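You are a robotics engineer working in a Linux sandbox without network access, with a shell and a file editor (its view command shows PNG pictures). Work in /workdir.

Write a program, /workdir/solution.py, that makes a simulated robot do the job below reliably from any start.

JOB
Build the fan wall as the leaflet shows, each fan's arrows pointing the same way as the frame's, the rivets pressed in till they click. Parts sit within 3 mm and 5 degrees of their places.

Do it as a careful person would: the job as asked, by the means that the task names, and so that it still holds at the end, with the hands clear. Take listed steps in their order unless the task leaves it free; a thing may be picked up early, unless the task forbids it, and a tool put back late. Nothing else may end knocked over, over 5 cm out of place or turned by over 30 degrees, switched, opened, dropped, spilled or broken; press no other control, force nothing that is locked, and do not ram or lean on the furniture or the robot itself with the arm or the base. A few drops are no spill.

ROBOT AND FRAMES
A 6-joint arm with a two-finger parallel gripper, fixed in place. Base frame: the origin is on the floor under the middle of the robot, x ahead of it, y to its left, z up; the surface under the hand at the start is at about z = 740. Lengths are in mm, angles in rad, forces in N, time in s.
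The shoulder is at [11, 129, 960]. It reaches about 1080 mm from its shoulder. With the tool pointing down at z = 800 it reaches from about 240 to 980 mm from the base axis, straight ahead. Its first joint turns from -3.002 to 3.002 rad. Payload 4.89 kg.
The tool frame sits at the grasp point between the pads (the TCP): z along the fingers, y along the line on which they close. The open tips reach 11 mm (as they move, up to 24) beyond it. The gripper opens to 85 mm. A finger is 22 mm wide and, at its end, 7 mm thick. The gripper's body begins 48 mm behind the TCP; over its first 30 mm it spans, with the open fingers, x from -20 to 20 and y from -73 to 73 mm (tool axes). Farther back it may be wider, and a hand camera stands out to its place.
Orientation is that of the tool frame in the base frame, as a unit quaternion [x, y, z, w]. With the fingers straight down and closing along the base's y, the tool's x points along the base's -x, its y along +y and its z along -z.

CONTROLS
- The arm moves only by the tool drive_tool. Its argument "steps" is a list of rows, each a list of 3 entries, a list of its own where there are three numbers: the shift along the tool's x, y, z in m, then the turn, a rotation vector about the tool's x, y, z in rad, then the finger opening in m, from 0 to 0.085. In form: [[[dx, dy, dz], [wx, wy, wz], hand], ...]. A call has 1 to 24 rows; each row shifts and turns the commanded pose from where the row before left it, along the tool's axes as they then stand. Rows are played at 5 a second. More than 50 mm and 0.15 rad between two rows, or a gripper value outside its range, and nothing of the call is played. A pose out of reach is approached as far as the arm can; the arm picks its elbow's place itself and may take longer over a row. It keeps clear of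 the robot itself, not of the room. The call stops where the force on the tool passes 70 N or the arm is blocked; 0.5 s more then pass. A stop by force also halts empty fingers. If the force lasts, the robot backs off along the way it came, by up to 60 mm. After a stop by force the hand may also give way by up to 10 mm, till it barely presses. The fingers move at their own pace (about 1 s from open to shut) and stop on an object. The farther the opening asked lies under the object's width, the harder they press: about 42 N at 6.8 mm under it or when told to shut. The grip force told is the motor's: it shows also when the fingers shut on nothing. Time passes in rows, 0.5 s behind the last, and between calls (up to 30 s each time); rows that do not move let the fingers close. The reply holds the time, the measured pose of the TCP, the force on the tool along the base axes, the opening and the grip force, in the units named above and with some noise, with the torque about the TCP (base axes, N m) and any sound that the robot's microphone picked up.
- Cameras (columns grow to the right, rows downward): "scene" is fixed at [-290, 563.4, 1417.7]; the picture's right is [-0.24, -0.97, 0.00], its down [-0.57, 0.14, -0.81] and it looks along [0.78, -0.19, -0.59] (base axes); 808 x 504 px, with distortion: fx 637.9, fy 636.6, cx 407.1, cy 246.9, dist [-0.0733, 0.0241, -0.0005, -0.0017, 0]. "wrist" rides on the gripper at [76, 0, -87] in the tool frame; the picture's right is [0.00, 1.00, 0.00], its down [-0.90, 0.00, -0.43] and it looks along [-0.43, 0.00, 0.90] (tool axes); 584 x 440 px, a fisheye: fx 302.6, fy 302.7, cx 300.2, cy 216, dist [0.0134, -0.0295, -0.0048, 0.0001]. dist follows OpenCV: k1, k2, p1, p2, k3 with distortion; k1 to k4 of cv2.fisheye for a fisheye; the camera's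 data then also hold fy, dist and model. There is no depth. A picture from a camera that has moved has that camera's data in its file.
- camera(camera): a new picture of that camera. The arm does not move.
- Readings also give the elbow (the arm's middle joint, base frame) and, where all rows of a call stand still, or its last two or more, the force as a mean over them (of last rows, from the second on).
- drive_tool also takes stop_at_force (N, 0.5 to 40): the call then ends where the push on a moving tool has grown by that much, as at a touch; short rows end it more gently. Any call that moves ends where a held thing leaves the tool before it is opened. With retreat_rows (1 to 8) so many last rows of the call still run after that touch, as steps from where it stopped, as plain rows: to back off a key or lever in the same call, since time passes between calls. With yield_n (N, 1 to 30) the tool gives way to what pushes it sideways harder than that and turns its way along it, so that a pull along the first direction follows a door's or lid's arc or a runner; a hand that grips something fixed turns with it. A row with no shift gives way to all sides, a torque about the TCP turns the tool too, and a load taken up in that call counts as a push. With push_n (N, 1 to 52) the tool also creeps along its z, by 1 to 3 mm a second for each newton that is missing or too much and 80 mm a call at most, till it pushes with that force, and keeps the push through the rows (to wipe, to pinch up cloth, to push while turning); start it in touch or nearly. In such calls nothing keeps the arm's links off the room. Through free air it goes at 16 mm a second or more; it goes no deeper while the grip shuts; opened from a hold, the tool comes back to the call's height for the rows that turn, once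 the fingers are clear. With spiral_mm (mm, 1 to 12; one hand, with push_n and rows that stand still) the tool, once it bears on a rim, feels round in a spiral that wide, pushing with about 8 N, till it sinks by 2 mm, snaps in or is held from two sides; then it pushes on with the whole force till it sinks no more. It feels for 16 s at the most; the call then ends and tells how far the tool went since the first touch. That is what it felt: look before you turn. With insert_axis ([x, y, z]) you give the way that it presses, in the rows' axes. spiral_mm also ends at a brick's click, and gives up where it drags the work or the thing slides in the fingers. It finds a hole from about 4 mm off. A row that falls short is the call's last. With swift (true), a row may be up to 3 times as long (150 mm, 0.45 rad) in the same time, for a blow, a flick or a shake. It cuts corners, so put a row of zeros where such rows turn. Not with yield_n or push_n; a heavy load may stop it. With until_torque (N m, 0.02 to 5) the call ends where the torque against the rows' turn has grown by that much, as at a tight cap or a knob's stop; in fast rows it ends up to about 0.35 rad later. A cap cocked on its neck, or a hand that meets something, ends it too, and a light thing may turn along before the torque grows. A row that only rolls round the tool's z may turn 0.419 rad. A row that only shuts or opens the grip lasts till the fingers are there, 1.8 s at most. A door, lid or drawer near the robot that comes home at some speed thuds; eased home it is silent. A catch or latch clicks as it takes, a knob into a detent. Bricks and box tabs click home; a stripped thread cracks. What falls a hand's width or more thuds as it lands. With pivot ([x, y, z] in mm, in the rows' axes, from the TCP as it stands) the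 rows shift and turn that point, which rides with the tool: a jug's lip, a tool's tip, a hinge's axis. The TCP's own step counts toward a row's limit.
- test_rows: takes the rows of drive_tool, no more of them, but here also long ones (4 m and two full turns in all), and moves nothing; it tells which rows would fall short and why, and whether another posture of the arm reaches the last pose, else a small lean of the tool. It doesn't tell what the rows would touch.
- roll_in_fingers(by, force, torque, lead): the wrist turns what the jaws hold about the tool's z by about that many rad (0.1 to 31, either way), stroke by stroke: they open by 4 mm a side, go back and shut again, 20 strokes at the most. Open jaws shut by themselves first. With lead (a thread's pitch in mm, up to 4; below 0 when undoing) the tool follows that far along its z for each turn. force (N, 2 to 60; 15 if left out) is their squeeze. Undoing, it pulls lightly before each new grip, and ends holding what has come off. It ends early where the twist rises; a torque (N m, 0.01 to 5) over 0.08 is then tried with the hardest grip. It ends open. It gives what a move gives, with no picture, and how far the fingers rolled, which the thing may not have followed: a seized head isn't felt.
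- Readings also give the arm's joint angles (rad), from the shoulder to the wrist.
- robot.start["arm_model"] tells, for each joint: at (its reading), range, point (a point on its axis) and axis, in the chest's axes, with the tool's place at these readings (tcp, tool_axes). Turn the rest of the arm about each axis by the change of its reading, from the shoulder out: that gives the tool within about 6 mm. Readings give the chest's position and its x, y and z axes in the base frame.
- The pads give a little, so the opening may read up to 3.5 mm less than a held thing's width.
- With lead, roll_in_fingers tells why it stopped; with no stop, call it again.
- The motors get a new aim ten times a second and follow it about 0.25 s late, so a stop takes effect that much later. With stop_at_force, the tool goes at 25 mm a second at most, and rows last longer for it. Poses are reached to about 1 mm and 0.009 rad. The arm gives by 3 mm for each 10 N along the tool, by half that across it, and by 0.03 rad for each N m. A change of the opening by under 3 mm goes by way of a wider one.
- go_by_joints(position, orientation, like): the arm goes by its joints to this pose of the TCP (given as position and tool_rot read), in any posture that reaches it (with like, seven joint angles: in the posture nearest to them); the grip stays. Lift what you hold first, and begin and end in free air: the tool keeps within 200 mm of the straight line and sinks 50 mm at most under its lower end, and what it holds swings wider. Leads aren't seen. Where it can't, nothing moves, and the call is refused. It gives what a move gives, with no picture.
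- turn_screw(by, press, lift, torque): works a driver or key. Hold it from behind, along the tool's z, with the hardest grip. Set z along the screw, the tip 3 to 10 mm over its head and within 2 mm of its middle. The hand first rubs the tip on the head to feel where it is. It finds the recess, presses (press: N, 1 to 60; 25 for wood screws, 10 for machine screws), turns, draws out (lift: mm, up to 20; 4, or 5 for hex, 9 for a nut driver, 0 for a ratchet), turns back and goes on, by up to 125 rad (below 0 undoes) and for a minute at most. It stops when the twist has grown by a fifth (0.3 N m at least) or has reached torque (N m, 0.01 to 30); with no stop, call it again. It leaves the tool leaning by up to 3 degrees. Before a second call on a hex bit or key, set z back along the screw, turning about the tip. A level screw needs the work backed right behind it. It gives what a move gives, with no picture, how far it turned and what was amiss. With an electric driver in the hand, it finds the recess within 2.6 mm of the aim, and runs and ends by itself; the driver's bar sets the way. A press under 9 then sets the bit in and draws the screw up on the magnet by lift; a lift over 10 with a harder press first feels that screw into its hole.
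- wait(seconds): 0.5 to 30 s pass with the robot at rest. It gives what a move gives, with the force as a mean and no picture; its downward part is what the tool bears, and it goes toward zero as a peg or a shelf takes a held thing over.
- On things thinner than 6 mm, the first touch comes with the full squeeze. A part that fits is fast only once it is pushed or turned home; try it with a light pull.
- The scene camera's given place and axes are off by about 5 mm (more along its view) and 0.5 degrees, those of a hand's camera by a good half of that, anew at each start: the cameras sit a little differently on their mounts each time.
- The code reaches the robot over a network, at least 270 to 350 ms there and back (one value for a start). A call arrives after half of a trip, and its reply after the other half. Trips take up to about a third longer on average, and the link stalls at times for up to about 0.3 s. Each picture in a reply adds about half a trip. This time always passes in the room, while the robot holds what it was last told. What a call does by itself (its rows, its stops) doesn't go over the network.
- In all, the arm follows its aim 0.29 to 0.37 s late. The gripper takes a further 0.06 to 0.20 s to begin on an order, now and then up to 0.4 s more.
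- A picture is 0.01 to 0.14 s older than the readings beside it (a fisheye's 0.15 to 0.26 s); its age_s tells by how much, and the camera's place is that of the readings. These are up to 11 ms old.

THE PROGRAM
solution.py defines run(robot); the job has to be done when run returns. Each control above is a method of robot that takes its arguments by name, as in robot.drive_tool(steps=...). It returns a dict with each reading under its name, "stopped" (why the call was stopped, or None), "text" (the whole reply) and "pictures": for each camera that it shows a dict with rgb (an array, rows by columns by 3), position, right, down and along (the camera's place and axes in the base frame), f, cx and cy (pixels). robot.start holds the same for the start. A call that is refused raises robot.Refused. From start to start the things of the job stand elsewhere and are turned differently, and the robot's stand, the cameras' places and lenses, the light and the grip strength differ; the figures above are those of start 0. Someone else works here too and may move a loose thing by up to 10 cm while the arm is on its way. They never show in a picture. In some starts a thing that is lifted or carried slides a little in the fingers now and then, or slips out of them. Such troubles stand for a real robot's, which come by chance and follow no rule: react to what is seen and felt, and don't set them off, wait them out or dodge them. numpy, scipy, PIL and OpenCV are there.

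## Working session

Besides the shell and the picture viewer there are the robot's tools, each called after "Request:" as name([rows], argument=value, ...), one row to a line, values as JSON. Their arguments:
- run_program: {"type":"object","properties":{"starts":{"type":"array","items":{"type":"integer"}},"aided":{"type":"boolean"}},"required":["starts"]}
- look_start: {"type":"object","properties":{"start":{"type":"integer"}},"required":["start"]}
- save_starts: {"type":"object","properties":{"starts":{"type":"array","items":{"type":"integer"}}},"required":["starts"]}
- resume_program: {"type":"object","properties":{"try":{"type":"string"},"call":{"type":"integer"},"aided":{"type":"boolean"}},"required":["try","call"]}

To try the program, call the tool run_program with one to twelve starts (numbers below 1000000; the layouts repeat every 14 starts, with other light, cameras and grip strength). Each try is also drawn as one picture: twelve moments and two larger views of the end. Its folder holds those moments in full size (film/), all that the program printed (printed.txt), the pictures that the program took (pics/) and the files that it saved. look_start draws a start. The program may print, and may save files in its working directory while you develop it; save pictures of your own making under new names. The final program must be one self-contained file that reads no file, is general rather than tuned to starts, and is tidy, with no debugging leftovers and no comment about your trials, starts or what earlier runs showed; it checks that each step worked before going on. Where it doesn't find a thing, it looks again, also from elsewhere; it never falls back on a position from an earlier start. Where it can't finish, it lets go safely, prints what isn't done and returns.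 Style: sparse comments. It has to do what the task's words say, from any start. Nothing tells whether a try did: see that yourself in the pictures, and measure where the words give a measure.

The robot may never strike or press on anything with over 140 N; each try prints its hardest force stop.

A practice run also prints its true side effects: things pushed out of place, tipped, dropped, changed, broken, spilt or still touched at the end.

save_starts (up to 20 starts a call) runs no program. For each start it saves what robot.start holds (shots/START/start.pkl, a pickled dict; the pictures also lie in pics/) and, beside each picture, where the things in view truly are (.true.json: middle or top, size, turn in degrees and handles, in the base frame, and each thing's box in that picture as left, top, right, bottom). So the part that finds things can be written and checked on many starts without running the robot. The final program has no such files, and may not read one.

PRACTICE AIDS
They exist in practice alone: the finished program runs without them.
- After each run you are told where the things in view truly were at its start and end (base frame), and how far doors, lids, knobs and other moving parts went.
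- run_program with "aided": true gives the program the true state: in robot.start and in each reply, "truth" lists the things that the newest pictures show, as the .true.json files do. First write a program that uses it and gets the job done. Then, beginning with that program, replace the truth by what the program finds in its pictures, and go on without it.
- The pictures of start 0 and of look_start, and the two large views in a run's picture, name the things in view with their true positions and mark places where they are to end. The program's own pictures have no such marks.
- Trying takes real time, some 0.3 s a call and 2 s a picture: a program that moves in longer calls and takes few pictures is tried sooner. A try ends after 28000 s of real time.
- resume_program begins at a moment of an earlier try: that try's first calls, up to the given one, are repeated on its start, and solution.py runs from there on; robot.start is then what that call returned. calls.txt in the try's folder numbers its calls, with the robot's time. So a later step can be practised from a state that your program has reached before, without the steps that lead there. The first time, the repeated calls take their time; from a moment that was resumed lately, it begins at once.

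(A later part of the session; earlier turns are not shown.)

```bash
cd /workdir; cat src/c_vision.py
```

```text
# ---------------------------------------------------------------- seeing

class Mount:
    """The hand camera's nominal pose on the tool, and its correction as measured on the frame."""
    nominal = pose((76.35, 0, -86.8), rot(Y * deg(-25.5)) @ rot(Z * pi / 2))

    def __init__(self):
        self.fix = np.eye(4)


class View:
    def __init__(self, picture, mount=None, width=85.0):
        self.rgb = cv2.GaussianBlur(np.asarray(picture['rgb'], np.float32)[..., :3], (0, 0), 0.6)
        axes = Rotation.from_matrix(np.array([picture[k] for k in ('right', 'down', 'along')], float).T)
        self.given = pose(picture['position'], axes.as_matrix())
        self.f = np.array([picture['f'], picture.get('fy', picture['f'])])
        self.c = np.array([picture['cx'], picture['cy']])
        self.k = np.r_[picture.get('dist', []), np.zeros(5)]
        self.fisheye = picture.get('model') == 'fisheye'
        self.mount, self.hand = mount, []
        if mount:
            self.tool = self.given @ inv(mount.nominal)
            self.hand = [(self.tool @ T, half) for T, half in hand_boxes(width)]
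        self.lit = cv2.erode((cv2.blur(self.rgb.max(2), (5, 5)) > 7).astype(np.uint8), np.ones((9, 9)),
                             borderValue=0).astype(np.float32)
        self.looks = self.classify()

    @property
    def T(self):
        return self.given @ self.mount.fix if self.mount else self.given

    def classify(self):
        """How much each pixel has each look."""
        r, g, b = cv2.split(self.rgb)
        total = r + g + b + 30
        green, blue = (g - r) / total, (b - g) / total
        mat = (green > 0.13) & (blue < 0.08) & (g > 40)
        if mat.sum() < 500:
            mat = green >= np.percentile(green, 95)
        green_mat, blue_mat, light = (np.median(v[mat]) for v in (green, blue, g))
        is_blue = ramp(blue - blue_mat, 0.11, 0.19)
        is_orange = ramp(-green, 0.04, 0.11) * ramp(-blue, 0.0, 0.05)
        is_mat = ramp(green / max(green_mat, 0.1), 0.45, 0.7) * (1 - is_blue) * ramp(g / light, 0.2, 0.35)
        is_pale = ramp(r / light, 0.6, 0.9) * (1 - is_mat) * (1 - is_blue) * (1 - is_orange)
        spot = cv2.getStructuringElement(cv2.MORPH_ELLIPSE, (7, 7))
        high, low = cv2.morphologyEx(r, cv2.MORPH_CLOSE, spot), cv2.morphologyEx(r, cv2.MORPH_OPEN, spot)
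        is_busy = ramp((high - low) / (high + 20), 0.06, 0.16) * cv2.morphologyEx(is_pale, cv2.MORPH_CLOSE, spot)
        is_busy = cv2.morphologyEx(cv2.dilate(is_busy, np.ones((3, 3))), cv2.MORPH_OPEN, np.ones((9, 9)))
        looks = {'clear': is_mat, 'pale': is_pale, 'blue': is_blue, 'orange': is_orange, 'dim': 1 - is_pale,
                 'grey': 1 - is_orange, 'dark': np.maximum(1 - is_mat - is_pale - is_blue - is_orange, 0),
                 'busy': is_busy}
        return {name: image.astype(np.float32) for name, image in looks.items()}

    def project(self, points):
        T, k = self.T, self.k
        q = (points - T[:3, 3]) @ T[:3, :3]
        if self.fisheye:
            r = np.hypot(q[..., 0], q[..., 1]) + 1e-9
            angle = np.arctan2(r, q[..., 2])
            s = np.minimum(angle, 1.15) ** 2
            xy = q[..., :2] * (angle * (1 + s * (k[0] + s * (k[1] + s * (k[2] + s * k[3])))) / r)[..., None]
        else:
            x, y = (q[..., i] / np.maximum(q[..., 2], 1) for i in (0, 1))
            s = np.minimum(x * x + y * y, 1)
            gain = 1 + s * (k[0] + s * (k[1] + s * k[4]))
            xy = np.stack([x * gain + 2 * k[2] * x * y + k[3] * (s + 2 * x * x),
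                           y * gain + 2 * k[3] * x * y + k[2] * (s + 2 * y * y)], -1)
        return xy * self.f + self.c

    @staticmethod
    def read(image, uv):
        return cv2.remap(image, np.clip(uv, -99, 9999).astype(np.float32), None, cv2.INTER_LINEAR)

    def shows(self, points, boxes):
        eye = self.T[:3, 3]
        inside = self.read(self.lit, self.project(points)[None])[0] > 0.99
        return inside & (first_hit(eye, points - eye, self.hand + boxes) > 1)

    def plan(self, grid, boxes, skip, backdrop=()):
        """The pixels of a level grid of points, and which of them show, other than against the backdrop."""
        few, eye = grid[::skip, ::skip], self.T[:3, 3]
        rays = few.reshape(-1, 3) - eye
        open_ = (first_hit(eye, rays, self.hand + boxes) > 1) & np.isinf(first_hit(eye, rays, backdrop))
        open_ = open_.reshape(few.shape[:2])
        open_ = cv2.erode(open_.astype(np.uint8), np.ones((2, 2)), anchor=(0, 0))
        open_ = np.repeat(np.repeat(open_, skip, 0), skip, 1)[:grid.shape[0], :grid.shape[1]]
        uv = np.vstack([self.project(strip).astype(np.float32) for strip in np.array_split(grid, len(grid) // 99 + 1)])
        return uv, open_ * (self.read(self.lit, uv) > 0.99)


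class Plan:
    """Pictures laid over each other as seen from above, at any height over the table."""

    def __init__(self, views, centre, reach, cell, boxes):
        self.views, self.cell, self.boxes, self.height, self.pixels = views, cell, boxes, None, []
        steps = cell * np.arange(-int(reach / cell), int(reach / cell) + 1)
        self.grid = np.stack(np.meshgrid(centre[0] + steps, centre[1] + steps, TABLE), -1)[:, :, 0]

    def layer(self, look, height):
        """The mean of a look over the pictures that show each place, or its most if it only has to show once."""
        if height != self.height:
            skip = max(1, len(self.grid) // 140)
            self.height, self.pixels = height, [v.plan(self.grid + height * Z, self.boxes, skip) for v in self.views]
        total, most, count = np.zeros((3, *self.grid.shape[:2]), np.float32)
        for view, (uv, seen) in zip(self.views, self.pixels):
            value = seen * view.read(view.looks[look.split()[-1]], uv)
            total, most, count = total + value, np.maximum(most, value), count + seen
        ever = look == 'clear' or look.startswith('ever')
        return np.where(count > 0, most if ever else total / np.maximum(count, 1), np.nan)


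def match(plan, marks, cells, yaws):
    """Scores each cell and yaw by the marks; gives scores, places and yaws of those that come into question."""
    size, found = len(plan.grid), []
    layers = [np.nan_to_num(plan.layer(look, height), nan=0.35).astype(np.float32).ravel() for look, height, _ in marks]
    for yaw in yaws:
        cell, score = cells, np.ones(len(cells), np.float32)
        for layer, (_, _, points) in zip(layers, marks):
            steps = np.rint(points / plan.cell @ rot(Z * yaw)[:2, :2].T).astype(int) @ (1, size)
            total = sum(layer[cell + step] for step in steps) / len(steps)
            keep = total > (0.37 if layer is layers[0] else 0.15)
            cell, score = cell[keep], (score * total)[keep]
        keep = np.argsort(-score)[:500000 // len(yaws)]
        found.append((score[keep] ** (1 / len(marks)), cell[keep], np.full(len(keep), yaw)))
    score, cell, yaw = map(np.concatenate, zip(*found))
    return score, plan.grid.reshape(-1, 3)[cell], yaw


def search(views, rest, centre, reach, others=(), count=1):
    """The best places within reach where a thing rests in this way, as (score, pose), best first."""
    span = max(norm(points, axis=1).max() for _, _, points in rest.marks)
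    boxes = boxes_of(others)
    plan = Plan(views, centre, reach + span + 3 * rest.cell, rest.cell, boxes)
    mat = np.nan_to_num(plan.layer('clear', min(rest.T[2, 3], rest.marks[0][1]))) > 0.6
    near_mat = cv2.distanceTransform((~mat).astype(np.uint8), cv2.DIST_L2, 3) < max(span, 110) / rest.cell
    in_reach = norm((plan.grid - centre)[..., :2], axis=2) < reach
    cells = np.flatnonzero((~mat | (rest is GUARD_FLAT)) & near_mat & in_reach)
    scores, places, yaws = match(plan, rest.marks, cells, np.arange(0, rest.period, rest.turn))
    found = []
    while len(scores) and len(found) < count and scores.max() > rest.least - 0.1:
        best = scores.argmax()
        place, yaw = places[best], yaws[best]
        keep = norm(places - place, axis=1) > 0.8 * min(span, 50)
        scores, places, yaws = scores[keep], places[keep], yaws[keep]
        fine = Plan(views, place, span + 4 * rest.cell, rest.cell / 2, boxes)
        cells = np.flatnonzero(norm(fine.grid - place, axis=2) < 2.5 * rest.cell)
        s, p, a = match(fine, rest.marks, cells, yaw + rest.turn * np.linspace(-1.5, 1.5, 13))
        if len(s) and s.max() > rest.least:
            top = s > s.max() - 0.015
            found.append((s.max(), level(p[top].mean(0), a[top].mean())))
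    return sorted(found, key=lambda f: -f[0])


def outline_of(mask):
    """The cells at the corners of the hull of a mask's largest piece."""
    _, labels, sizes, _ = cv2.connectedComponentsWithStats(mask.astype(np.uint8), None, 4)
    piece = labels == (1 + sizes[1:, 4].argmax() if len(sizes) > 1 else 0)
    return cv2.convexHull(np.argwhere(piece)[:, ::-1].astype(np.int32))[:, 0]


def against_mat(views, centre, reach):
    """For each picture, the pixels that have the mat behind them."""
    plan = Plan(views, centre, reach, 8, [])
    i, j = outline_of(plan.layer('clear', 0) > 0.8).T
    rim = np.vstack([np.linspace(a, b, 12) for a, b in sides(plan.grid[j, i])])
    return [cv2.fillPoly(np.zeros_like(view.lit), [view.project(rim).astype(np.int32)], 1) for view in views]


def colour_volume(views, look, centre, reach, cell, others):
    """How well the pictures agree on this look at each point over the table, indexed by y, x and z."""
    plan = Plan(views, centre, reach, cell, boxes_of(t for t in others if look not in t.shape.looks))
    alike = boxes_of([t for t in others if look in t.shape.looks], 2)
    images = [cv2.merge([cv2.morphologyEx(view.looks[look], cv2.MORPH_CLOSE, np.ones((7, 7))), mask])
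              for view, mask in zip(views, against_mat(views, centre, reach + 300))]
    layers, skip = [], max(2, len(plan.grid) // 50)
    for height in np.arange(0, 160, cell):
        pixels, seen = zip(*[view.plan(plan.grid + height * Z, plan.boxes, skip, alike) for view in views])
        value, plain = np.moveaxis([View.read(image, uv) for image, uv in zip(images, pixels)], -1, 0)
        seen = np.array(seen) * np.maximum(plain, 1 - value)
        mean = ((value * seen).sum(0) + 0.1) / (seen.sum(0) + 0.5)
        layers.append(mean * (1 - 0.5 * ((1 - value) * seen).max(0)))
    return np.stack(layers, -1).astype(np.float32), plan.grid[0, 0]


def jolt(random, shape, step, count):
    """Random turns, about its own axes, and shifts that move a shape's outline by about this step."""
    half = shape.boxes[0][1]
    turn = random.normal(size=(count, 3)) * step / (norm(half) - half + 8) / 1.5
    return Rotation.from_rotvec(turn).as_matrix(), random.normal(size=(count, 3)) * step * 0.6


def search_freely(views, shape, look, centre, reach, others):
    """Poses of any height and slant in which the shape fills one of the blobs of this look."""
    random = np.random.default_rng(len(views))
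    body, half = shape.boxes[0]
    cell = max(2.5 if shape is RIVET else 3.5, reach / 130)
    volume, corner = colour_volume(views, look, centre, reach, cell, others)
    own = shape.boxes[:1] if shape is RAIL else shape.boxes
    inside = np.vstack([apply(T, random.uniform(-h, h, (90 if T is body else 14, 3))) for T, h in own])
    shell = apply(body, random.uniform(-half - 12, half + 12, (600, 3)))
    shell = shell[[clearance(np.r_[p, 0][None], pack(own)) > 4 for p in shell]][:110]

    def mean_at(points, R, p):
        x, y, z = np.moveaxis(np.rint((points @ R.transpose(0, 2, 1) + (p - corner)[:, None]) / cell), -1, 0)
        return volume.ravel()[np.ravel_multi_index(np.array([y, x, z], int), volume.shape, mode='clip')].mean(1)

    def anneal(place, count=1000):
        p, R = np.tile(place, (count, 1)), Rotation.from_quat(random.normal(size=(count, 4))).as_matrix()
        score = np.full(count, -9.0)
        for i, step in enumerate(np.geomspace(min(12, norm(half) / 2), 0.7, 140)):
            turn, shift = jolt(random, shape, step, len(p))
            Q, q = R @ turn, p + shift
            q[:, 2] += np.maximum(0, TABLE - q[:, 2] - (Q[:, 2] @ shape.corners.T).min(1))
            new = mean_at(inside, Q, q) - 0.6 * mean_at(shell, Q, q)
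            better = new > score
            score[better], R[better], p[better] = new[better], Q[better], q[better]
            if i % 20 == 19:
                keep = np.argsort(-score)[:max(120, len(score) // 2)]
                score, R, p = score[keep], R[keep], p[keep]
        return [pose(*best) for best in zip(p, R)]

    size, thin = np.cbrt(half.prod()) / cell, (half.min() + 3) / cell
    blobs = gaussian_filter(volume, 0.4 * thin) - gaussian_filter(volume, 1.3 * thin)
    blobs = gaussian_filter(np.maximum(blobs, 0) * volume, 0.6 * size)
    span, found = int(2 * size + 2), []
    for _ in range(10):
        y, x, z = np.unravel_index(blobs.argmax(), blobs.shape)
        blobs[tuple(slice(max(0, i - span), i + span + 1) for i in (y, x, z))] = -9
        room = len(found) + 3
        for T in anneal(corner + cell * np.array([x, y, z])):
            corners = apply(T, shape.corners)[:, None]
            new = all(norm(corners - apply(F, shape.corners), axis=2).min(1).max() > 8 for F in found)
            if len(found) < room and new and is_borne(Thing(shape, T), others, 7):
                found.append(T)
    return found


def find_edges(view, thing, boxes, window):
    """Model points that the picture should show, and for each the nearest fitting edge across the outline."""
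    T, eye = thing.T, view.T[:3, 3]
    rows = thing.shape.edges(apply(inv(T), eye))
    points = apply(T, rows[:, :3])
    along, face, other = (rows[:, i:i + 3] @ T[:3, :3].T for i in (3, 6, 9))
    sight = unit(eye - points)
    a, b, painted = (face * sight).sum(1), (other * sight).sum(1), rows[:, 15] == PAINTED
    crease = (a > 0.04) & (b > 0.04) & ~painted
    upper = np.round(face[:, 2] - other[:, 2]) * (rows[:, 15] == SHARP)
    use = ((a > 0.04) | ((b > 0.04) & ~painted)) & ~(crease & (upper == 0)) & (abs((along * sight).sum(1)) < 0.95)
    use &= view.shows(points + sight, boxes + thing.boxes(-0.4))
    colour = np.where(crease[:, None], upper[:, None] / 3, rows[:, 12:15])[use]
    inward = np.where((a > 0.04)[:, None], -other, -face)[use]
    points, along = points[use], along[use]
    if not len(points):
        return points, np.zeros((0, 2)), np.zeros((0, 2)), np.zeros(0), np.zeros(0)
    uv = view.project(points)
    tangent = unit(view.project(points + 0.2 * along) - uv)
    across = tangent[:, ::-1] * (-1, 1)
    across *= np.sign(((view.project(points + 0.2 * inward) - uv) * across).sum(1, keepdims=True) + 1e-9)
    offsets = np.arange(-window - 1, window + 1.1, 0.5)
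    line = uv[:, None] + offsets[:, None] * across[:, None]
    profile = sum(view.read(view.rgb, line + s * tangent[:, None]) for s in (-0.7, 0, 0.7)) / 3
    profile = (profile * colour[:, None]).sum(2)
    slope, offsets = (profile[:, 3:] - profile[:, :-3]) / 1.5, (offsets[3:] + offsets[:-3]) / 2
    left, mid, right = slope[:, :-2], slope[:, 1:-1], slope[:, 2:]
    peaks = np.where((mid >= left) & (mid > right) & (mid > 3), mid, 0)
    k = (np.sqrt(peaks) * np.exp(-(offsets[1:-1] / window) ** 2)).argmax(1)
    i = np.arange(len(k))
    left, mid, right, strength = left[i, k], mid[i, k], right[i, k], peaks[i, k]
    offset = offsets[k + 1] + 0.25 * np.clip((left - right) / (left - 2 * mid + right - 1e-6), -1, 1)
    return points, uv + offset[:, None] * across, across, ramp(strength, 2.9, 12), ~crease[use] * 1.0


def fit(views, thing, spread, others=(), axes=np.eye(3), windows=(5, 3, 2, 2), mount=None):
    """Moves a thing (and, if given, the camera's mount) till its edges lie on those in the pictures.

    spread tells how far it may be off along and about the axes. Gives the share of its outline that fits,
    of which each point counts as far as it tells about the thing's place.
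    """
    boxes = boxes_of(others, 1.5)
    weight = 1 / np.r_[spread, 0.25, [4] * 3 + [0.008] * 3 if mount else []] ** 2
    moved, thing.share, thing.support = np.zeros(len(weight)), 0.0, 0
    for window in windows:
        found = [(view, *find_edges(view, thing, boxes, window)) for view in views]
        found = [(view, apply(inv(thing.T), points), *rest) for view, points, *rest in found if len(points)]
        if sum(len(f[1]) for f in found) < 12:
            return 0.0
        for scale in (window / 2, window / 3, window / 4):
            H, g, fits, tells = np.diag(weight), -weight * moved, [], []
            for view, local, seen, across, trust, glows in found:
                points, camera = apply(thing.T, local), view.T
                uv = view.project(points)
                miss = ((seen - uv) * across).sum(1) + moved[6] * glows
                slope = np.stack([((view.project(points + 0.1 * e) - uv) * across).sum(1) for e in np.eye(3)], 1) * 10
                J = np.c_[slope @ axes, np.cross(points - thing.T[:3, 3], slope) @ axes, -glows]
                if mount:
                    J = np.c_[J, -slope @ camera[:3, :3], -np.cross(points - camera[:3, 3], slope) @ camera[:3, :3]]
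                w = trust / (1 + (miss / scale) ** 2) ** 2 / 0.5 ** 2
                H, g = H + (J.T * w) @ J, g + (J.T * w) @ miss
                fits.append((abs(miss) < 0.9) & (trust > 0))
                tells.append(np.minimum(1, norm(J[:, :3] / weight[:3], axis=1) / max(spread[:3])))
            step = np.linalg.solve(H, g)
            moved += step
            thing.T = shifted(turned(thing.T, axes @ step[3:6], thing.T[:3, 3]), axes @ step[:3])
            if mount:
                mount.fix = mount.fix @ pose(step[7:10], rot(step[10:]))
    fits, tells = np.concatenate(fits), np.concatenate(tells)
    thing.share, thing.support = fits @ tells / tells.sum(), (2 * fits - 1) @ tells
    return thing.share


ON_TABLE = (8, 8, 0.05, 0.0005, 0.0005, 0.1)
ASKEW = (5, 5, 5, 0.1, 0.1, 0.1)
NEARLY_THERE = (1.5, 1.5, 0.2, 0.006, 0.006, 0.03)


def overlaps(thing, others, depth=2.5):
    balls = placed(thing.T, thing.shape.balls)
    others = [t for t in others if not (thing.shape is GUARD and t.shape is RACK)]
    return clearance(balls, pack(boxes_of(others, -0.5))) < -min(depth, 0.32 * depth * balls[:, 3].max())


def is_borne(thing, others, slack):
    """Whether a thing touches the table or a thing that it could lie on, without being in one."""
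    beds = pack(boxes_of(t for t in others if t.shape is not LEAFLET))
    gap = min(apply(thing.T, thing.shape.corners)[:, 2].min() - TABLE,
              clearance(placed(thing.T, thing.shape.balls), beds) - 2)
    return -slack - 5 < gap < slack and not overlaps(thing, others, slack)


def ranked(things):
    return sorted(things, key=lambda t: (t.share < 0.5, -t.support if t.share >= 0.5 else -t.share))


def find(views, rests, centre, reach, others=(), count=1, windows=(4, 3, 2, 2)):
    """Things that rest in one of these ways and whose outlines fit the pictures, best first."""
    fitted = []
    for rest in rests:
        for _, place in search(views, rest, centre, reach, others, count + 3):
            for way in rest.ways:
                thing = Thing(rest.shape, place @ way)
                if not overlaps(thing, others):
                    fit(views, thing, ON_TABLE, others, windows=windows)
                    fitted.append(thing)
    found = []
    for thing in ranked(fitted):
        if len(found) < count and not overlaps(thing, found):
            found.append(thing)
    return found


def find_askew(views, shape, centre, reach, others):
    """The best fitting thing of this shape, though it lie on or lean against something else."""
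    def best_of(poses, count):
        things = [Thing(shape, T, True) for T in poses]
        for thing in things:
            fit(views, thing, ASKEW, others, windows=(7, 5, 3, 2))
        return ranked([t for t in things if is_borne(t, others, 5)])[:count]

    found = best_of(search_freely(views, shape, shape.looks[0], centre, reach, others), 4)
    found = best_of([t.T @ alike for t in found for alike in (np.eye(4), *shape.alikes)], 2)
    random = np.random.default_rng(0)
    for step in (9, 6, 3) if found and found[0].share > 0.4 else ():
        found = ranked(found + best_of([found[0].T @ pose(p, R) for R, p in zip(*jolt(random, shape, step, 10))], 1))
    return [laid_down(views, thing, others) for thing in found[:1]]


def fine_detail(view, others):
    """The picture's finest pattern at an even contrast, without the grilles that are known."""
    fine = view.rgb[..., 0] - cv2.GaussianBlur(view.rgb[..., 0], (0, 0), 2)
    fine /= np.sqrt(cv2.GaussianBlur(fine ** 2, (0, 0), 3) + 16)
    fans, eye = boxes_of(t for t in others if t.shape is FAN), view.T[:3, 3]
    for guard in (t for t in others if t.shape is GUARD):
        if first_hit(eye, guard.T[None, :3, 3] + 10 * Z - eye, fans) > 1:
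            cv2.fillConvexPoly(fine, cv2.convexHull(view.project(corners_of(*guard.boxes()[0])).astype(np.int32)), 0)
    return fine


def find_grille(views, centre, reach, others):
    """A guard told by its rings and spokes, which show even where its outline is lost against the frame."""
    random, images = np.random.default_rng(0), [fine_detail(view, others) for view in views]
    poses = search_freely(views, GUARD, 'busy', centre, reach, others)
    if not poses:
        return []
    poses = np.repeat(poses, 2000 // len(poses), 0)
    R, p, score = poses[:, :3, :3], poses[:, :3, 3], np.full(len(poses), -9.0)
    for i, size in enumerate(np.geomspace(1.6, 0.24, 200)):
        shift, turn = size * random.normal(size=(2, len(p), 3)) * random.random((2, len(p), 1)) ** 3
        Q, q = R @ Rotation.from_rotvec(turn * (0.15, 0.4, 0.15)).as_matrix(), p + 4 * shift
        points = GRILLE[:, :3] @ Q.transpose(0, 2, 1) + q[:, None]
        new = sum(view.read(image, view.project(points)) for view, image in zip(views, images)) @ GRILLE[:, 3]
        better = new > score
        score[better], R[better], p[better] = new[better], Q[better], q[better]
        if i % 20 == 19:
            keep = np.argsort(-score)[:max(100, len(score) // 2)]
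            score, R, p = (a[np.r_[keep, np.tile(keep[:10], 3)]] for a in (score, R, p))
    things = [Thing(GUARD, pose(p[0], R[0]) @ alike, True) for alike in (np.eye(4), *GUARD.alikes)]
    for thing in things:
        fit(views, thing, NEARLY_THERE, others, windows=(3, 2))
    log('  grille %.2f' % (score[0] / abs(GRILLE[:, 3]).sum()), tell(max(things, key=lambda t: t.support)), [(round(t.support), int(is_borne(t, others, 5))) for t in things])  #dbg
    things = [t for t in things if score[0] > 0.9 * abs(GRILLE[:, 3]).sum() and is_borne(t, others, 5)]
    return [laid_down(views, max(things, key=lambda t: t.support), others)] if things else []


def laid_down(views, thing, others):
    """The thing as resting on the table, if that fits the pictures about as well."""
    ways = [way @ twin for rest in RESTS if rest.shape is thing.shape for way in rest.ways
            for twin in thing.shape.twins]
    way = max(ways, key=lambda T: T[2, :3] @ thing.T[2, :3])
    if norm(way[2, :3] - thing.T[2, :3]) > 0.2 or abs(TABLE + way[2, 3] - thing.T[2, 3]) > 4:
        return thing
    flat = turned(thing.T, np.cross(thing.T[:3, :3] @ way[2, :3], Z), thing.T[:3, 3])
    flat = Thing(thing.shape, shifted(flat, Z * (TABLE + way[2, 3] - flat[2, 3])))
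    fit(views, flat, ON_TABLE, others)
    return flat if flat.share > 0.72 or flat.support > 0.85 * thing.support else thing
```

```bash
cd /workdir; cat src/d_arm.py; sed -n 1,400p src/e_job.py
```

```text
# ---------------------------------------------------------------- moving

class Upset(Exception):
    """A step went wrong in a way that calls for a new look."""


class Stuck(Upset):
    """A step can't be done the way things lie."""


class Arm:
    def __init__(self, robot):
        self.robot, self.bias, self.snapped = robot, np.zeros(3), False
        self.base = np.add(robot.start['chest position'], robot.start['arm_model']['point'][0])
        self.read(robot.start)
        self.aim, self.opening, self.trouble = self.T, 85.0, None

    def read(self, reply):
        self.T = pose(reply['position'] + self.bias, Rotation.from_quat(reply['tool_rot']).as_matrix())
        self.width, self.stopped = reply['width'], reply['stopped']
        self.force, self.torque = np.array(reply['ft_force']), np.array(reply['torque'])  #dbg
        self.snapped |= any(line.startswith('heard') and ('snap' in line or 'click' in line)
                            for line in reply['text'].splitlines())
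        note(reply)  #dbg

    def posture(self, T):
        """The first and last joint angles, how far the arm is stretched, and balls round its links."""
        z = T[:3, 2]
        wrist = T[:3, 3] - 242.1 * z - self.base
        first = bearing(wrist) - np.arcsin(134 / max(norm(wrist[:2]), 135))
        out, side = toward(first), toward(first + pi / 2)
        link = unit(np.cross(z, side))
        joint = wrist - 100 * link
        stretch = np.hypot(joint @ out, joint[2])
        last = np.arctan2(np.cross(-link, T[:3, 0]) @ z, -link @ T[:3, 0])
        if stretch > 813 or abs(last) > 2.98 or joint @ out < 220:
            return None
        rise = np.arctan2(joint[2], joint @ out) + np.arccos((425 ** 2 + stretch ** 2 - 392 ** 2) / (850 * stretch))
        if rise + 0.2 * first > 2:  # the upper arm would lean back into the robot's body
            return None
        elbow = 425 * (cos(rise) * out + sin(rise) * Z)
        points = np.vstack([np.linspace(elbow, joint - 127 * side, 7), np.linspace(wrist, joint - 45 * link, 3),
                            np.linspace(joint, joint - 160 * side, 4), elbow + 70 * side, elbow + 140 * side])
        return first, last, stretch, np.c_[points + self.base, np.full(len(points), 54)]

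    def within_reach(self, T, ring=(0, np.inf)):
        inward, radius = unit((self.base - T[:3, 3]) * (1, 1, 0)), norm((T[:3, 3] - self.base)[:2])
        T = shifted(T, inward * (radius - np.clip(radius, *ring)))
        for step in both(*range(0, 400, 4)):
            posture = self.posture(shifted(T, step * inward))
            if posture and posture[2] < 810:
                return shifted(T, step * inward)
        return T

    def split(self, T):
        """An orientation as its lean from the vertical and its yaw, wound as the last joint has it."""
        axis = np.cross(-Z, T[:3, 2])
        lean = unit(axis) * np.arctan2(norm(axis), -T[2, 2])
        yaw, out = bearing(rot(-lean) @ -T[:3, 0]), bearing(T[:3, 3] - self.base)
        posture = self.posture(T)
        near = posture[0] - posture[1] if posture else out - 0.2
        return np.r_[lean, near + wrap(yaw - near)]

    def line(self, A, B, step=42.0):
        a, b = self.split(A), self.split(B)
        if apart(A, B)[1] < 0.1 and abs(b[3] - a[3]) > pi and not (self.posture(A) and self.posture(B)):
            b[3] = a[3] + wrap(b[3] - a[3])
        turn = norm((b - a)[:3]) + abs(b[3] - a[3])
        n = max(1, int(np.ceil(max(apart(A, B)[0] / step, turn * 310 / step))))
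        mix = np.linspace(np.r_[A[:3, 3], a], np.r_[B[:3, 3], b], n + 1)[1:]
        return [pose(m[:3], rot(m[3:6]) @ down(m[6])) for m in mix]

    def play(self, path, **options):
        """Drives through the poses; tells whether the last was reached."""
        for i in range(0, len(path), 24):
            rows, last, before = [], self.aim, self.T
            for T in path[i:i + 24]:
                step = inv(last) @ T
                shift, turn = np.round(step[:3, 3] / 1000, 4), np.round(rotvec(step[:3, :3]), 4)
                rows.append([shift.tolist(), turn.tolist(), self.opening / 1000])
                last = last @ pose(1000 * shift, rot(turn))
            try:
                self.read(self.robot.drive_tool(steps=rows, **options))
            except self.robot.Refused as refusal:
                raise Upset(f'a move was refused: {refusal}')
            if len(rows) > 1 or norm(rows[0][0]) > 0: log('   ', len(rows), options or '', 'at', self.T[:3, 3], 'err', self.T[:3, 3] - last[:3, 3], 1000 * rotvec(self.T[:3, :3] @ last[:3, :3].T), 'F', self.force, 'M', 100 * self.torque, 'w', self.width)  #dbg
            if self.stopped and 'stop_at_force' in options and 'as much as was asked' in self.stopped:
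                way = unit(last[:3, 3] - self.aim[:3, 3])
                self.aim = shifted(self.aim, way * ((self.T - before)[:3, 3] @ way))
                return False
            if self.stopped or apart(self.T, last)[0] > 25:
                self.aim, passed = self.T, np.argmin([sum(apart(T, self.T) * np.array([1, 300])) for T in path])
                self.trouble = path[max(0, passed - 3)][:3, 3]
                raise Upset(self.stopped or 'the arm fell short')
            self.aim = last
            if len(rows) > 8 and not options:
                error = self.T[:3, 3] - last[:3, 3], rotvec(self.T[:3, :3] @ last[:3, :3].T)
                self.aim = shifted(turned(last, 0.2 * error[1], last[:3, 3]), 0.2 * error[0])
        return True

    def go(self, *poses, step=42.0):
        path = []
        for T in poses:
            last = path[-1] if path else self.aim
            if max(apart(last, T)) > 1e-3:
                path += self.line(last, T, step) + [T]
        self.play(path)

    def feel(self, by, force, step=4.0):
        """A straight move that ends at a touch; tells whether it went all the way."""
        n = int(np.ceil(norm(by) / step))
        return self.play([shifted(self.aim, by * (i + 1) / n) for i in range(n)], stop_at_force=force)

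    def sink(self, height, force, step=4.0):
        """Lowers the tool to this height, past touches that give way; tells whether it got there."""
        for _ in range(4):
            before = self.T[2, 3]
            if before < height + 0.5 or self.feel(Z * (height - before), force, step):
                return True
            if before - self.T[2, 3] < 0.8:
                break
        return False

    def settle(self, T, point=(0, 0, 0), within=0.55):
        """Goes to the pose and takes out the arm's own error, at a point that rides with the tool."""
        self.go(shifted(T, self.aim[:3, 3] - self.T[:3, 3]) if apart(self.T, T)[0] < 25 else T)
        for gain in (0.8, 0.6, 0.5, 0.4, 0.4):
            miss = apply(T, point) - apply(self.T, point)
            if norm(miss * (1, 1, 0.6)) < within:
                break
            self.play([shifted(self.aim, gain * miss)])

    def fingers(self, opening):
        if opening != self.opening:
            self.opening = float(opening)
            self.play([self.aim])
            self.play([self.aim])


# ---------------------------------------------------------------- the bench

class Chart:
    """The grid that maps of the table share."""
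    cell = 5

    def __init__(self, grid):
        self.corner, self.size = grid[0, 0, :2], len(grid)

    def cells(self, points):
        return np.clip(np.rint((points[..., :2] - self.corner) / self.cell), 0, self.size - 1).astype(np.int32)

    def read(self, image, points):
        cells = self.cells(points)
        return image[cells[..., 1], cells[..., 0]]

    def depth(self, mask):
        """How far inside the mask each place is."""
        padded = np.pad(mask.astype(np.uint8), 1)
        return self.cell * cv2.distanceTransform(padded, cv2.DIST_L2, 3)[1:-1, 1:-1]


class Relief:
    """How high things stand near each place, and how much harm a part could do or come to if it fell there."""

    def __init__(self, chart, inland, things):
        height = np.zeros(inland.shape, np.float32)
        for corners in sorted((corners_of(*b) for b in boxes_of(things)), key=lambda c: c[:, 2].max()):
            cv2.fillConvexPoly(height, cv2.convexHull(chart.cells(corners)), corners[:, 2].max() - TABLE)
        self.near = [cv2.dilate(height, cv2.getStructuringElement(cv2.MORPH_ELLIPSE, (n, n))) for n in (11, 17, 33)]
        self.chart, self.inland, self.free = chart, inland, ramp(chart.depth(height == 0), 30, 110)

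    def harm(self, points, fall):
        inland, free = (self.chart.read(image, points) for image in (self.inland, self.free))
        return (fall + 20) * (3 - 2 * free) + 4000 * np.exp(-inland / (15 + 0.6 * fall))

    def heights(self, way, balls):
        """The least heights along a way that keep the balls clear; neither end goes lower than it is."""
        points = balls[:, :3] @ way[:, :3, :3].transpose(0, 2, 1) + way[:, None, :3, 3]
        under = np.choose(np.digitize(balls[:, 3], (7, 18)), [self.chart.read(near, points) for near in self.near])
        lift = (TABLE + np.maximum(under + 26, 32) - points[..., 2] + balls[:, 3]).max(1)
        lift[[0, -1]] = np.maximum(lift[[0, -1]], 0)
        steps = np.arange(len(way))
        return (way[:, 2, 3] + lift - 26 * np.maximum(abs(steps - steps[:, None]) - 1, 0)).max(1)


class Bench:
    """What is known to be on the table, and looks and moves that keep clear of it."""

    def __init__(self, robot):
        self.robot, self.arm, self.mount = robot, Arm(robot), Mount()
        self.things, self.pictures = [], 0
        self.frame = self.ahead = self.middle = self.chart = self.room = self.inland = None
        self.held = self.hold = self.width = None

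    def others(self, *but):
        return [t for t in self.things if t not in but and t is not self.held]

    def obstacles(self, *but):
        return pack(boxes_of(self.others(*but)))

    def loose(self, shape):
        return [t for t in self.others() if t.shape is shape and not t.slot]

    def look(self):
        arm = self.arm
        arm.play([arm.aim])
        view = View(self.robot.camera(camera='wrist')['pictures']['wrist'], self.mount, arm.width)
        self.pictures += 1
        shift = (view.tool - arm.T)[:3, 3] / min(self.pictures, 12)
        arm.bias, arm.T = arm.bias + shift, shifted(arm.T, shift)
        if self.held:
            self.held.T = view.tool @ self.hold
            view.hand += self.held.boxes(1.5)
        seen(self, view)  #dbg
        return view

    def gap(self, T, balls, boxes):
        """The least gap between the robot and the boxes at this pose; None if it can't be taken."""
        posture = self.arm.posture(T)
        if posture is None:
            return None
        balls = np.vstack([placed(T, balls), posture[3]])
        return clearance(balls, boxes) if (balls[:, 2] - balls[:, 3]).min() > TABLE + 0.5 else -99.0

    def riding(self):
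        carried = [placed(self.hold, self.held.shape.balls)] if self.held else []
        return np.vstack([hand_balls(np.clip(self.arm.width, 0, 85))] + carried)

    def shortfall(self, poses, balls, boxes, bound):
        """By how much a way through the poses comes too close to something."""
        ends = [(T, self.gap(T, balls, boxes) or 0) for T in (poses[0], poses[-1])]
        worst, joint = 0.0, self.arm.posture(poses[0])[1]
        for A, B in zip(poses, poses[1:]):
            for T in self.arm.line(A, B, 24):
                gap = self.gap(T, balls, boxes)
                if gap is None or abs(self.arm.posture(T)[1] - joint) > 1:
                    return np.inf
                joint = self.arm.posture(T)[1]
                need = min([24] + [g - 2 + 0.2 * norm((T - E)[:2, 3]) for E, g in ends])
                worst = max(worst, need - gap + (50 if gap < min(need, 1) else 0))
                if worst >= bound:
                    return worst
        return worst

    def travel(self, goal):
        """Goes up, across and down, as low as is safe."""
        arm, balls, boxes = self.arm, self.riding(), self.obstacles()
        start = arm.aim if arm.posture(arm.aim) else arm.within_reach(arm.aim)

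        def raised(T, height, *ring):
            return arm.within_reach(shifted(T, Z * max(0, TABLE + height - lowest(T, balls))), *ring)

        distance, angle = apart(start, goal)
        ways = [[start, goal]] if distance < 70 and angle < 0.3 else []
        if self.held and not ways and self.carry(start, goal):
            return
        ways += [[start, raised(start, h), raised(start, h, r), raised(goal, h, r), raised(goal, h), goal]
                 for r in ((0, np.inf), (0, 720), (0, 560), (700, 720)) for h in (130, 170, 220, 300)]
        best, least = None, 50
        for way in ways:
            short = self.shortfall(way, balls, boxes, least)
            if short < least:
                best, least = way, short
            if least == 0:
                break
        if best is None:
            raise Stuck('no clear way')
        log('  travel', [w is best for w in ways].index(True), 'short %.1f' % least, 'to', goal[:3, 3])  #dbg
        arm.go(*best[:-1])
        self.check_grip()
        arm.go(goal)
        self.check_grip()

    def rise(self):
        arm = self.arm
        goal = arm.within_reach(shifted(arm.aim, Z * max(0, TABLE + 200 - arm.aim[2, 3])))
        try:
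            self.travel(goal)
        except Stuck:
            arm.feel((goal - arm.aim)[:3, 3], 10)

    def relief(self):
        return Relief(self.chart, self.inland, self.others())

    def carry(self, start, goal):
        """Takes the held part low over the table, and where it can, round things and away from the edge."""
        arm, balls, boxes, relief = self.arm, self.riding(), self.obstacles(), self.relief()
        a, b = start[:3, 3], np.r_[goal[:2, 3], start[2, 3]]
        turns = arm.line(start, goal)
        vias = [(a + b) / 2 + (x, y, 0) for x, y in product(range(-420, 421, 70), repeat=2)]
        vias = [p for p in vias if norm(p - a) + norm(p - b) < norm(a - b) + 190]
        vias += [a + out * unit(np.cross(start[:3, 1], Z)) for out in (0, *both(80, 130))]
        ways = []
        for via, T in product(vias, (start, turns[len(turns) // 2], goal)):
            T = pose(via, T[:3, :3])
            if arm.posture(T):
                way = np.array([start] + arm.line(start, T, 40) + arm.line(T, pose(b, goal[:3, :3]), 40))
                way[-1, 2, 3] = goal[2, 3]
                way[:, 2, 3] = relief.heights(way, balls)
                places = (way @ self.hold)[:, :3, 3]
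                fall = places[:, 2] - (start @ self.hold)[2, 3] + lowest(start @ self.hold, self.held.shape.balls)
                ways.append((relief.harm(places, np.maximum(fall - TABLE, 0)).sum(), list(way)))
        for _, way in sorted(ways, key=lambda w: w[0])[:40]:
            if self.shortfall([start, *way, goal], balls, boxes, 5) < 5:
                log('  carry', len(way), 'heights', [round(lowest(T, balls) - TABLE) for T in way], 'to', goal[:3, 3])  #dbg
                arm.play(arm.line(arm.aim, way[0]) + way + way[-1:])
                self.check_grip()
                arm.go(goal)
                self.check_grip()
                return True
        return False

    def holds(self):
        return self.arm.width > self.width - min(0.5 * self.width, 16)

    def check_grip(self):
        if self.held and not self.holds():
            self.arm.trouble = self.arm.T[:3, 3]
            raise Upset(f'the {self.held.shape.name} has slipped out')

    def peek(self, point, distance, yaw, outward=0, sideways=0):
        """A slanting picture of a point (degrees), from nearer to the base where the arm can't get there."""
        out, boxes = bearing(point - self.arm.base), self.obstacles()
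        for tilt in deg(np.arange(outward, 55, 12)):
            R = rot(toward(out - pi / 2) * tilt + toward(out) * deg(sideways)) @ down(out + deg(yaw), deg(-14))
            sight = R @ rot(Y * deg(-18))[:, 2]
            T = pose(point - distance * sight - R @ Mount.nominal[:3, 3], R)
            if (self.gap(T, self.riding(), boxes) or 0) > 25 and placed(T, self.riding())[:, 2].min() > TABLE + 60:
                self.travel(T)
                return [self.look()]
        return []

    def sweep(self, bearings=range(-48, 49, 16)):
        views, side = [], 1 if bearing(self.arm.T[:3, 3] - self.arm.base) < self.ahead else -1
        for out in self.ahead + side * deg(bearings):
            R = down(out - pi / 2, deg(-14))
            eye = self.arm.base * (1, 1, 0) + 730 * toward(out) + (TABLE + 470) * Z
            with suppress(Stuck):
                self.travel(pose(eye - R @ Mount.nominal[:3, 3], R))
                views.append(self.look())
        return views

    def survey(self):
        """Finds the frame, measures the camera's mount on it, and finds all the rest."""
        plan = Plan([View(self.robot.camera(camera='scene')['pictures']['scene'])], self.arm.base, 1050, 10, [])
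        spokes = plan.grid - self.arm.base
        mat = (np.nan_to_num(plan.layer('clear', 0)) > 0.6) & (norm(spokes[..., :2], axis=2) < 1050)
        self.ahead = np.median(bearing(spokes[mat].T)) if mat.any() else bearing(self.arm.T[:3, 3])
        self.middle = (self.arm.base + 720 * toward(self.ahead)) * (1, 1, 0) + TABLE * Z
        views = []
        for bearings in (range(-48, 49, 16), (8, 40, 72, 56, 24, -8, -40, -72, -56, -24)):
            views += self.sweep(bearings)
            self.things = find(views, [LEAFLET_STANDS], self.middle, 700, windows=(6, 4, 3, 2))
            for frame in find(views, [FRAME_STANDS], self.middle, 700, self.things, 2, (6, 4, 3, 2)):
                self.things.append(frame)
                close = self.calibrate(frame, views)
                if close:
                    self.frame = frame
                    for leaflet in self.loose(LEAFLET):
                        fit(views, leaflet, ON_TABLE, [frame])
                    self.take_stock(views, self.middle, 750, False)
                    self.map_mat(views + close)
                    return True
                self.things.remove(frame)
        return False

    def calibrate(self, frame, views):
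        """Fits the frame and the camera's mount together; gives the close pictures if they agree."""
        centre, others, trials = frame.T[:3, 3] + 50 * Z, self.others(frame), []
        close = [v for yaw in (120, 30, -60, -150) for v in self.peek(centre, 270, yaw)]
        close += self.peek(centre, 280, -90, 35)
        places = [frame.T] + [place for _, place in search(close, FRAME_STANDS, frame.T[:3, 3], 130, others, 3)]
        for place, way in product(places, FRAME_STANDS.ways):
            trial = frame.moved(place @ way)
            for pictures in (close, close + views):
                fit(pictures, trial, (8, 8, 0.5, 0.001, 0.001, 0.1), others, windows=(9, 6, 4, 3, 2, 2),
                    mount=self.mount)
            log('calibrated', len(close), self.mount.fix[:3, 3], 1000 * rotvec(self.mount.fix[:3, :3]), tell(trial), round(trial.support))  #dbg
            trials.append((trial, self.mount.fix))
            self.mount.fix = np.eye(4)
        best, fix = max(trials, key=lambda t: t[0].support)
        if best.share < 0.77:
            return []
        frame.T, self.mount.fix = best.T, fix
        return close

    def take_stock(self, views, centre, reach, close):
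        """Adds the things that the pictures show and that aren't accounted for."""
        for shape, count in STOCK.items():
            if close and shape is GUARD and sum(t.shape is shape for t in self.things) < count:
                self.things += find_grille(views, centre, reach, self.things)
            missing, found = count - sum(t.shape is shape for t in self.things), []
            for rack in self.loose(RACK) if shape is GUARD and missing else []:
                if norm(rack.T[:3, 3] - centre) < reach:
                    found = find(views, [GUARD_STANDS], rack.T[:3, 3], 70, self.things, missing)
                    found = [t for t in found if t.share > 0.58]
            if len(found) < missing:
                rests = [r for r in RESTS if r.shape is shape]
                found += find(views, rests, centre, reach, self.things + found, missing - len(found))
            found = [t for t in found if t.share > (0.25 if shape is RIVET and not close else 0.55)]
            sure = [t for t in found if t.share > 0.7]
            if close and shape.grips and len(sure) < missing:
                for thing in find_askew(views, shape, centre, reach, self.things + sure):
                    log('  askew', tell(thing), round(thing.support))  #dbg
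                    rivals = [t for t in found if overlaps(t, [thing], 0.5)]
                    if thing.share > 0.58 and thing.support > max([35] + [1.25 * t.support for t in rivals]):
                        found = ranked([t for t in found if t not in rivals] + [thing])[:missing]
            self.things += found
            for t in found: log('  stock', tell(t), round(t.support))  #dbg

    def recount(self, views, centre, reach, close):
        """Forgets loose things that the pictures don't show where they were, and takes stock anew."""
        self.confirm(self.frame, views)
        near = [t for t in self.others() if t.shape in STOCK and not t.slot
                and norm((t.T[:3, 3] - centre)[:2]) < reach - 60]
        lost = [t for t in near if not self.confirm(t, views)]
        self.things = [t for t in self.things if t not in lost]
        self.take_stock(views, centre, reach, close)
        self.things += [t for t in lost if not t.shape.grips and not self.loose(t.shape)]

    def views_of(self, point, distance=340):
        slants = (-150, 0, 0), (-90, 0, 30), (-90, 36, 0), (-90, 0, -30), (0, -24, 0), (110, 0, 0)
        return [v for slant in slants for v in self.peek(point * (1, 1, 0) + TABLE * Z, distance, *slant)]

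    def look_around(self, point):
        views = self.views_of(point)
        if views:
            self.recount(views, point * (1, 1, 0) + TABLE * Z, 260, True)

    def hunt(self, shape, near):
        """Searches the whole table for a part, at last piece by piece."""
        self.recount(self.sweep(), self.middle, 750, False)
        places = [self.arm.base + r * toward(self.ahead + deg(a)) for r in (600, 880) for a in range(-36, 37, 18)]
        for place in [near, *apply(self.frame.T, both(110 * X)), *sorted(places, key=lambda p: norm((p - near)[:2]))]:
            if not self.loose(shape):
                self.look_around(place)

    def map_mat(self, views):
        """How far each place is from the mat's edge, and from that or a thing on it that is not a part."""
        plan = Plan(views, self.middle, 700, Chart.cell, [])
        mat, self.chart = (np.nan_to_num(plan.layer('clear', 0)) > 0.8).astype(np.uint8), Chart(plan.grid)
        self.inland = self.chart.depth(cv2.fillConvexPoly(np.zeros_like(mat), outline_of(mat), 1))
        for part in (t for t in self.things if t.shape.grips):
            for ball in placed(part.T, part.shape.balls):
                cv2.circle(mat, self.chart.cells(ball).tolist(), int(ball[3] / Chart.cell + 4), 1, -1)
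        self.room = self.chart.depth(mat)

    def room_on_mat(self, points):
        return self.chart.read(self.room, points).min()

    def confirm(self, thing, views, windows=(6, 4, 2, 2)):
        """Corrects a thing's place if the pictures show it about where it was."""
        def attempt(alike):
            trial = thing.moved(thing.T @ alike)
            fit(views, trial, NEARLY_THERE if thing.askew else ON_TABLE, self.others(thing), windows=windows)
            return trial

        best = first = attempt(np.eye(4))
        if first.share < 0.68:
            rivals = [t for t in map(attempt, thing.shape.alikes) if t.share > max(0.7, first.share + 0.15)]
            best = max(rivals + [first], key=lambda t: t.support + 15 * (t is first))
        log('  confirm', tell(best), 'moved %.1f' % apart(best.T, thing.T)[0], '' if best is first else 'ALIKE')  #dbg
        there = best.share > (0.48 if thing is self.frame else 0.42 if thing.askew else 0.56)
        if there:
            self.move(thing, best.T)
        return there

    def move(self, thing, T):
        for part in self.things if thing is self.frame else []:
            if part.slot:
                part.T = T @ inv(thing.T) @ part.T
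        thing.T = T

    def track_frame(self, views):
        if self.confirm(self.frame, views):
            return
        centre = self.frame.T[:3, 3]
        views = [v for slant in ((-90, 0, 0), (0, 0, 0), (90, 12, 0)) for v in self.peek(centre, 380, *slant)]
        if not self.confirm(self.frame, views):
            for found in find(views, [FRAME_STANDS], centre, 135, self.loose(LEAFLET), 1, (6, 4, 3, 2)):
                if found.share > 0.5:
                    self.move(self.frame, found.T)
        raise Upset('the frame had to be looked for')


# ---------------------------------------------------------------- the job

# A seat is a part's pose in the frame; short is how far above it the fingers have to let go.
Seat = namedtuple('Seat', 'cost T short yaw')


class Planner(Bench):
    """Chooses parts, grips, and places to set a part down where it has to be taken a second time."""

    def __init__(self, robot):
        super().__init__(robot)
        self.misses = []

    def rate(self, poses, widths, boxes, least):
        """What it costs to take these poses; infinite if one is out of reach or too close to something."""
        balls, cost = np.vstack([hand_balls(w) for w in widths]), 0.0
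        for T in poses:
            gap = self.gap(T, balls, boxes)
            if gap is None or gap < least:
                return np.inf
            _, last, stretch, _ = self.arm.posture(T)
            strain = 0.07 * max(0, stretch - 785, 330 - stretch) + 8 * max(0, abs(last) - 2.6)
            cost = max(cost, 0.35 * max(0, 13 - gap) + strain)
        return cost

    def rate_pick(self, T, grip, boxes, least):
        T = T @ grip.T
        if T[2, 2] > -0.5:
            return np.inf
        poses = [T, shifted(T, 20 * Z), T @ pose(-18 * Z), T @ pose(-36 * Z)]
        lean = np.arccos(min(1, -T[2, 2]))
        return self.rate(poses, (grip.width, grip.opening), boxes, least) + lean * (2 if T[2, 0] > 0 else 5)

    def seats(self, slot, G, width, boxes):
        """The ways to bring a part, held like this, into its place."""
        for short in (0, 6, 12) if slot.entry > 50 else [0]:
            options = []
            for seat in (slot.T @ twin for twin in slot.shape.twins):
                T = shifted(self.frame.T @ seat @ G, short * Z)
                if T[2, 2] < -0.45:
                    poses = [shifted(T, Z * (slot.entry + 6 - short)), T, T @ pose(-20 * Z)]
                    cost = self.rate(poses, (width, width + slot.release), boxes, 0.5)
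                    along = abs(T[:3, 2] @ self.frame.T[:3, 0]) if slot.shape is RIVET else 0
                    if cost < np.inf:
                        options.append(Seat(cost + 8 * along + short, seat, short, self.arm.split(T)[3]))
            if options:
                return options
        return []

    def best_seat(self, seats, start):
        """The cheapest of the seats, counting the turn of the hand that it takes from this pose."""
        yaw = self.arm.split(start)[3]
        seats = [seat._replace(cost=seat.cost + 0.7 * abs(seat.yaw - yaw)) for seat in seats]
        return min(seats, key=lambda seat: seat.cost)
```

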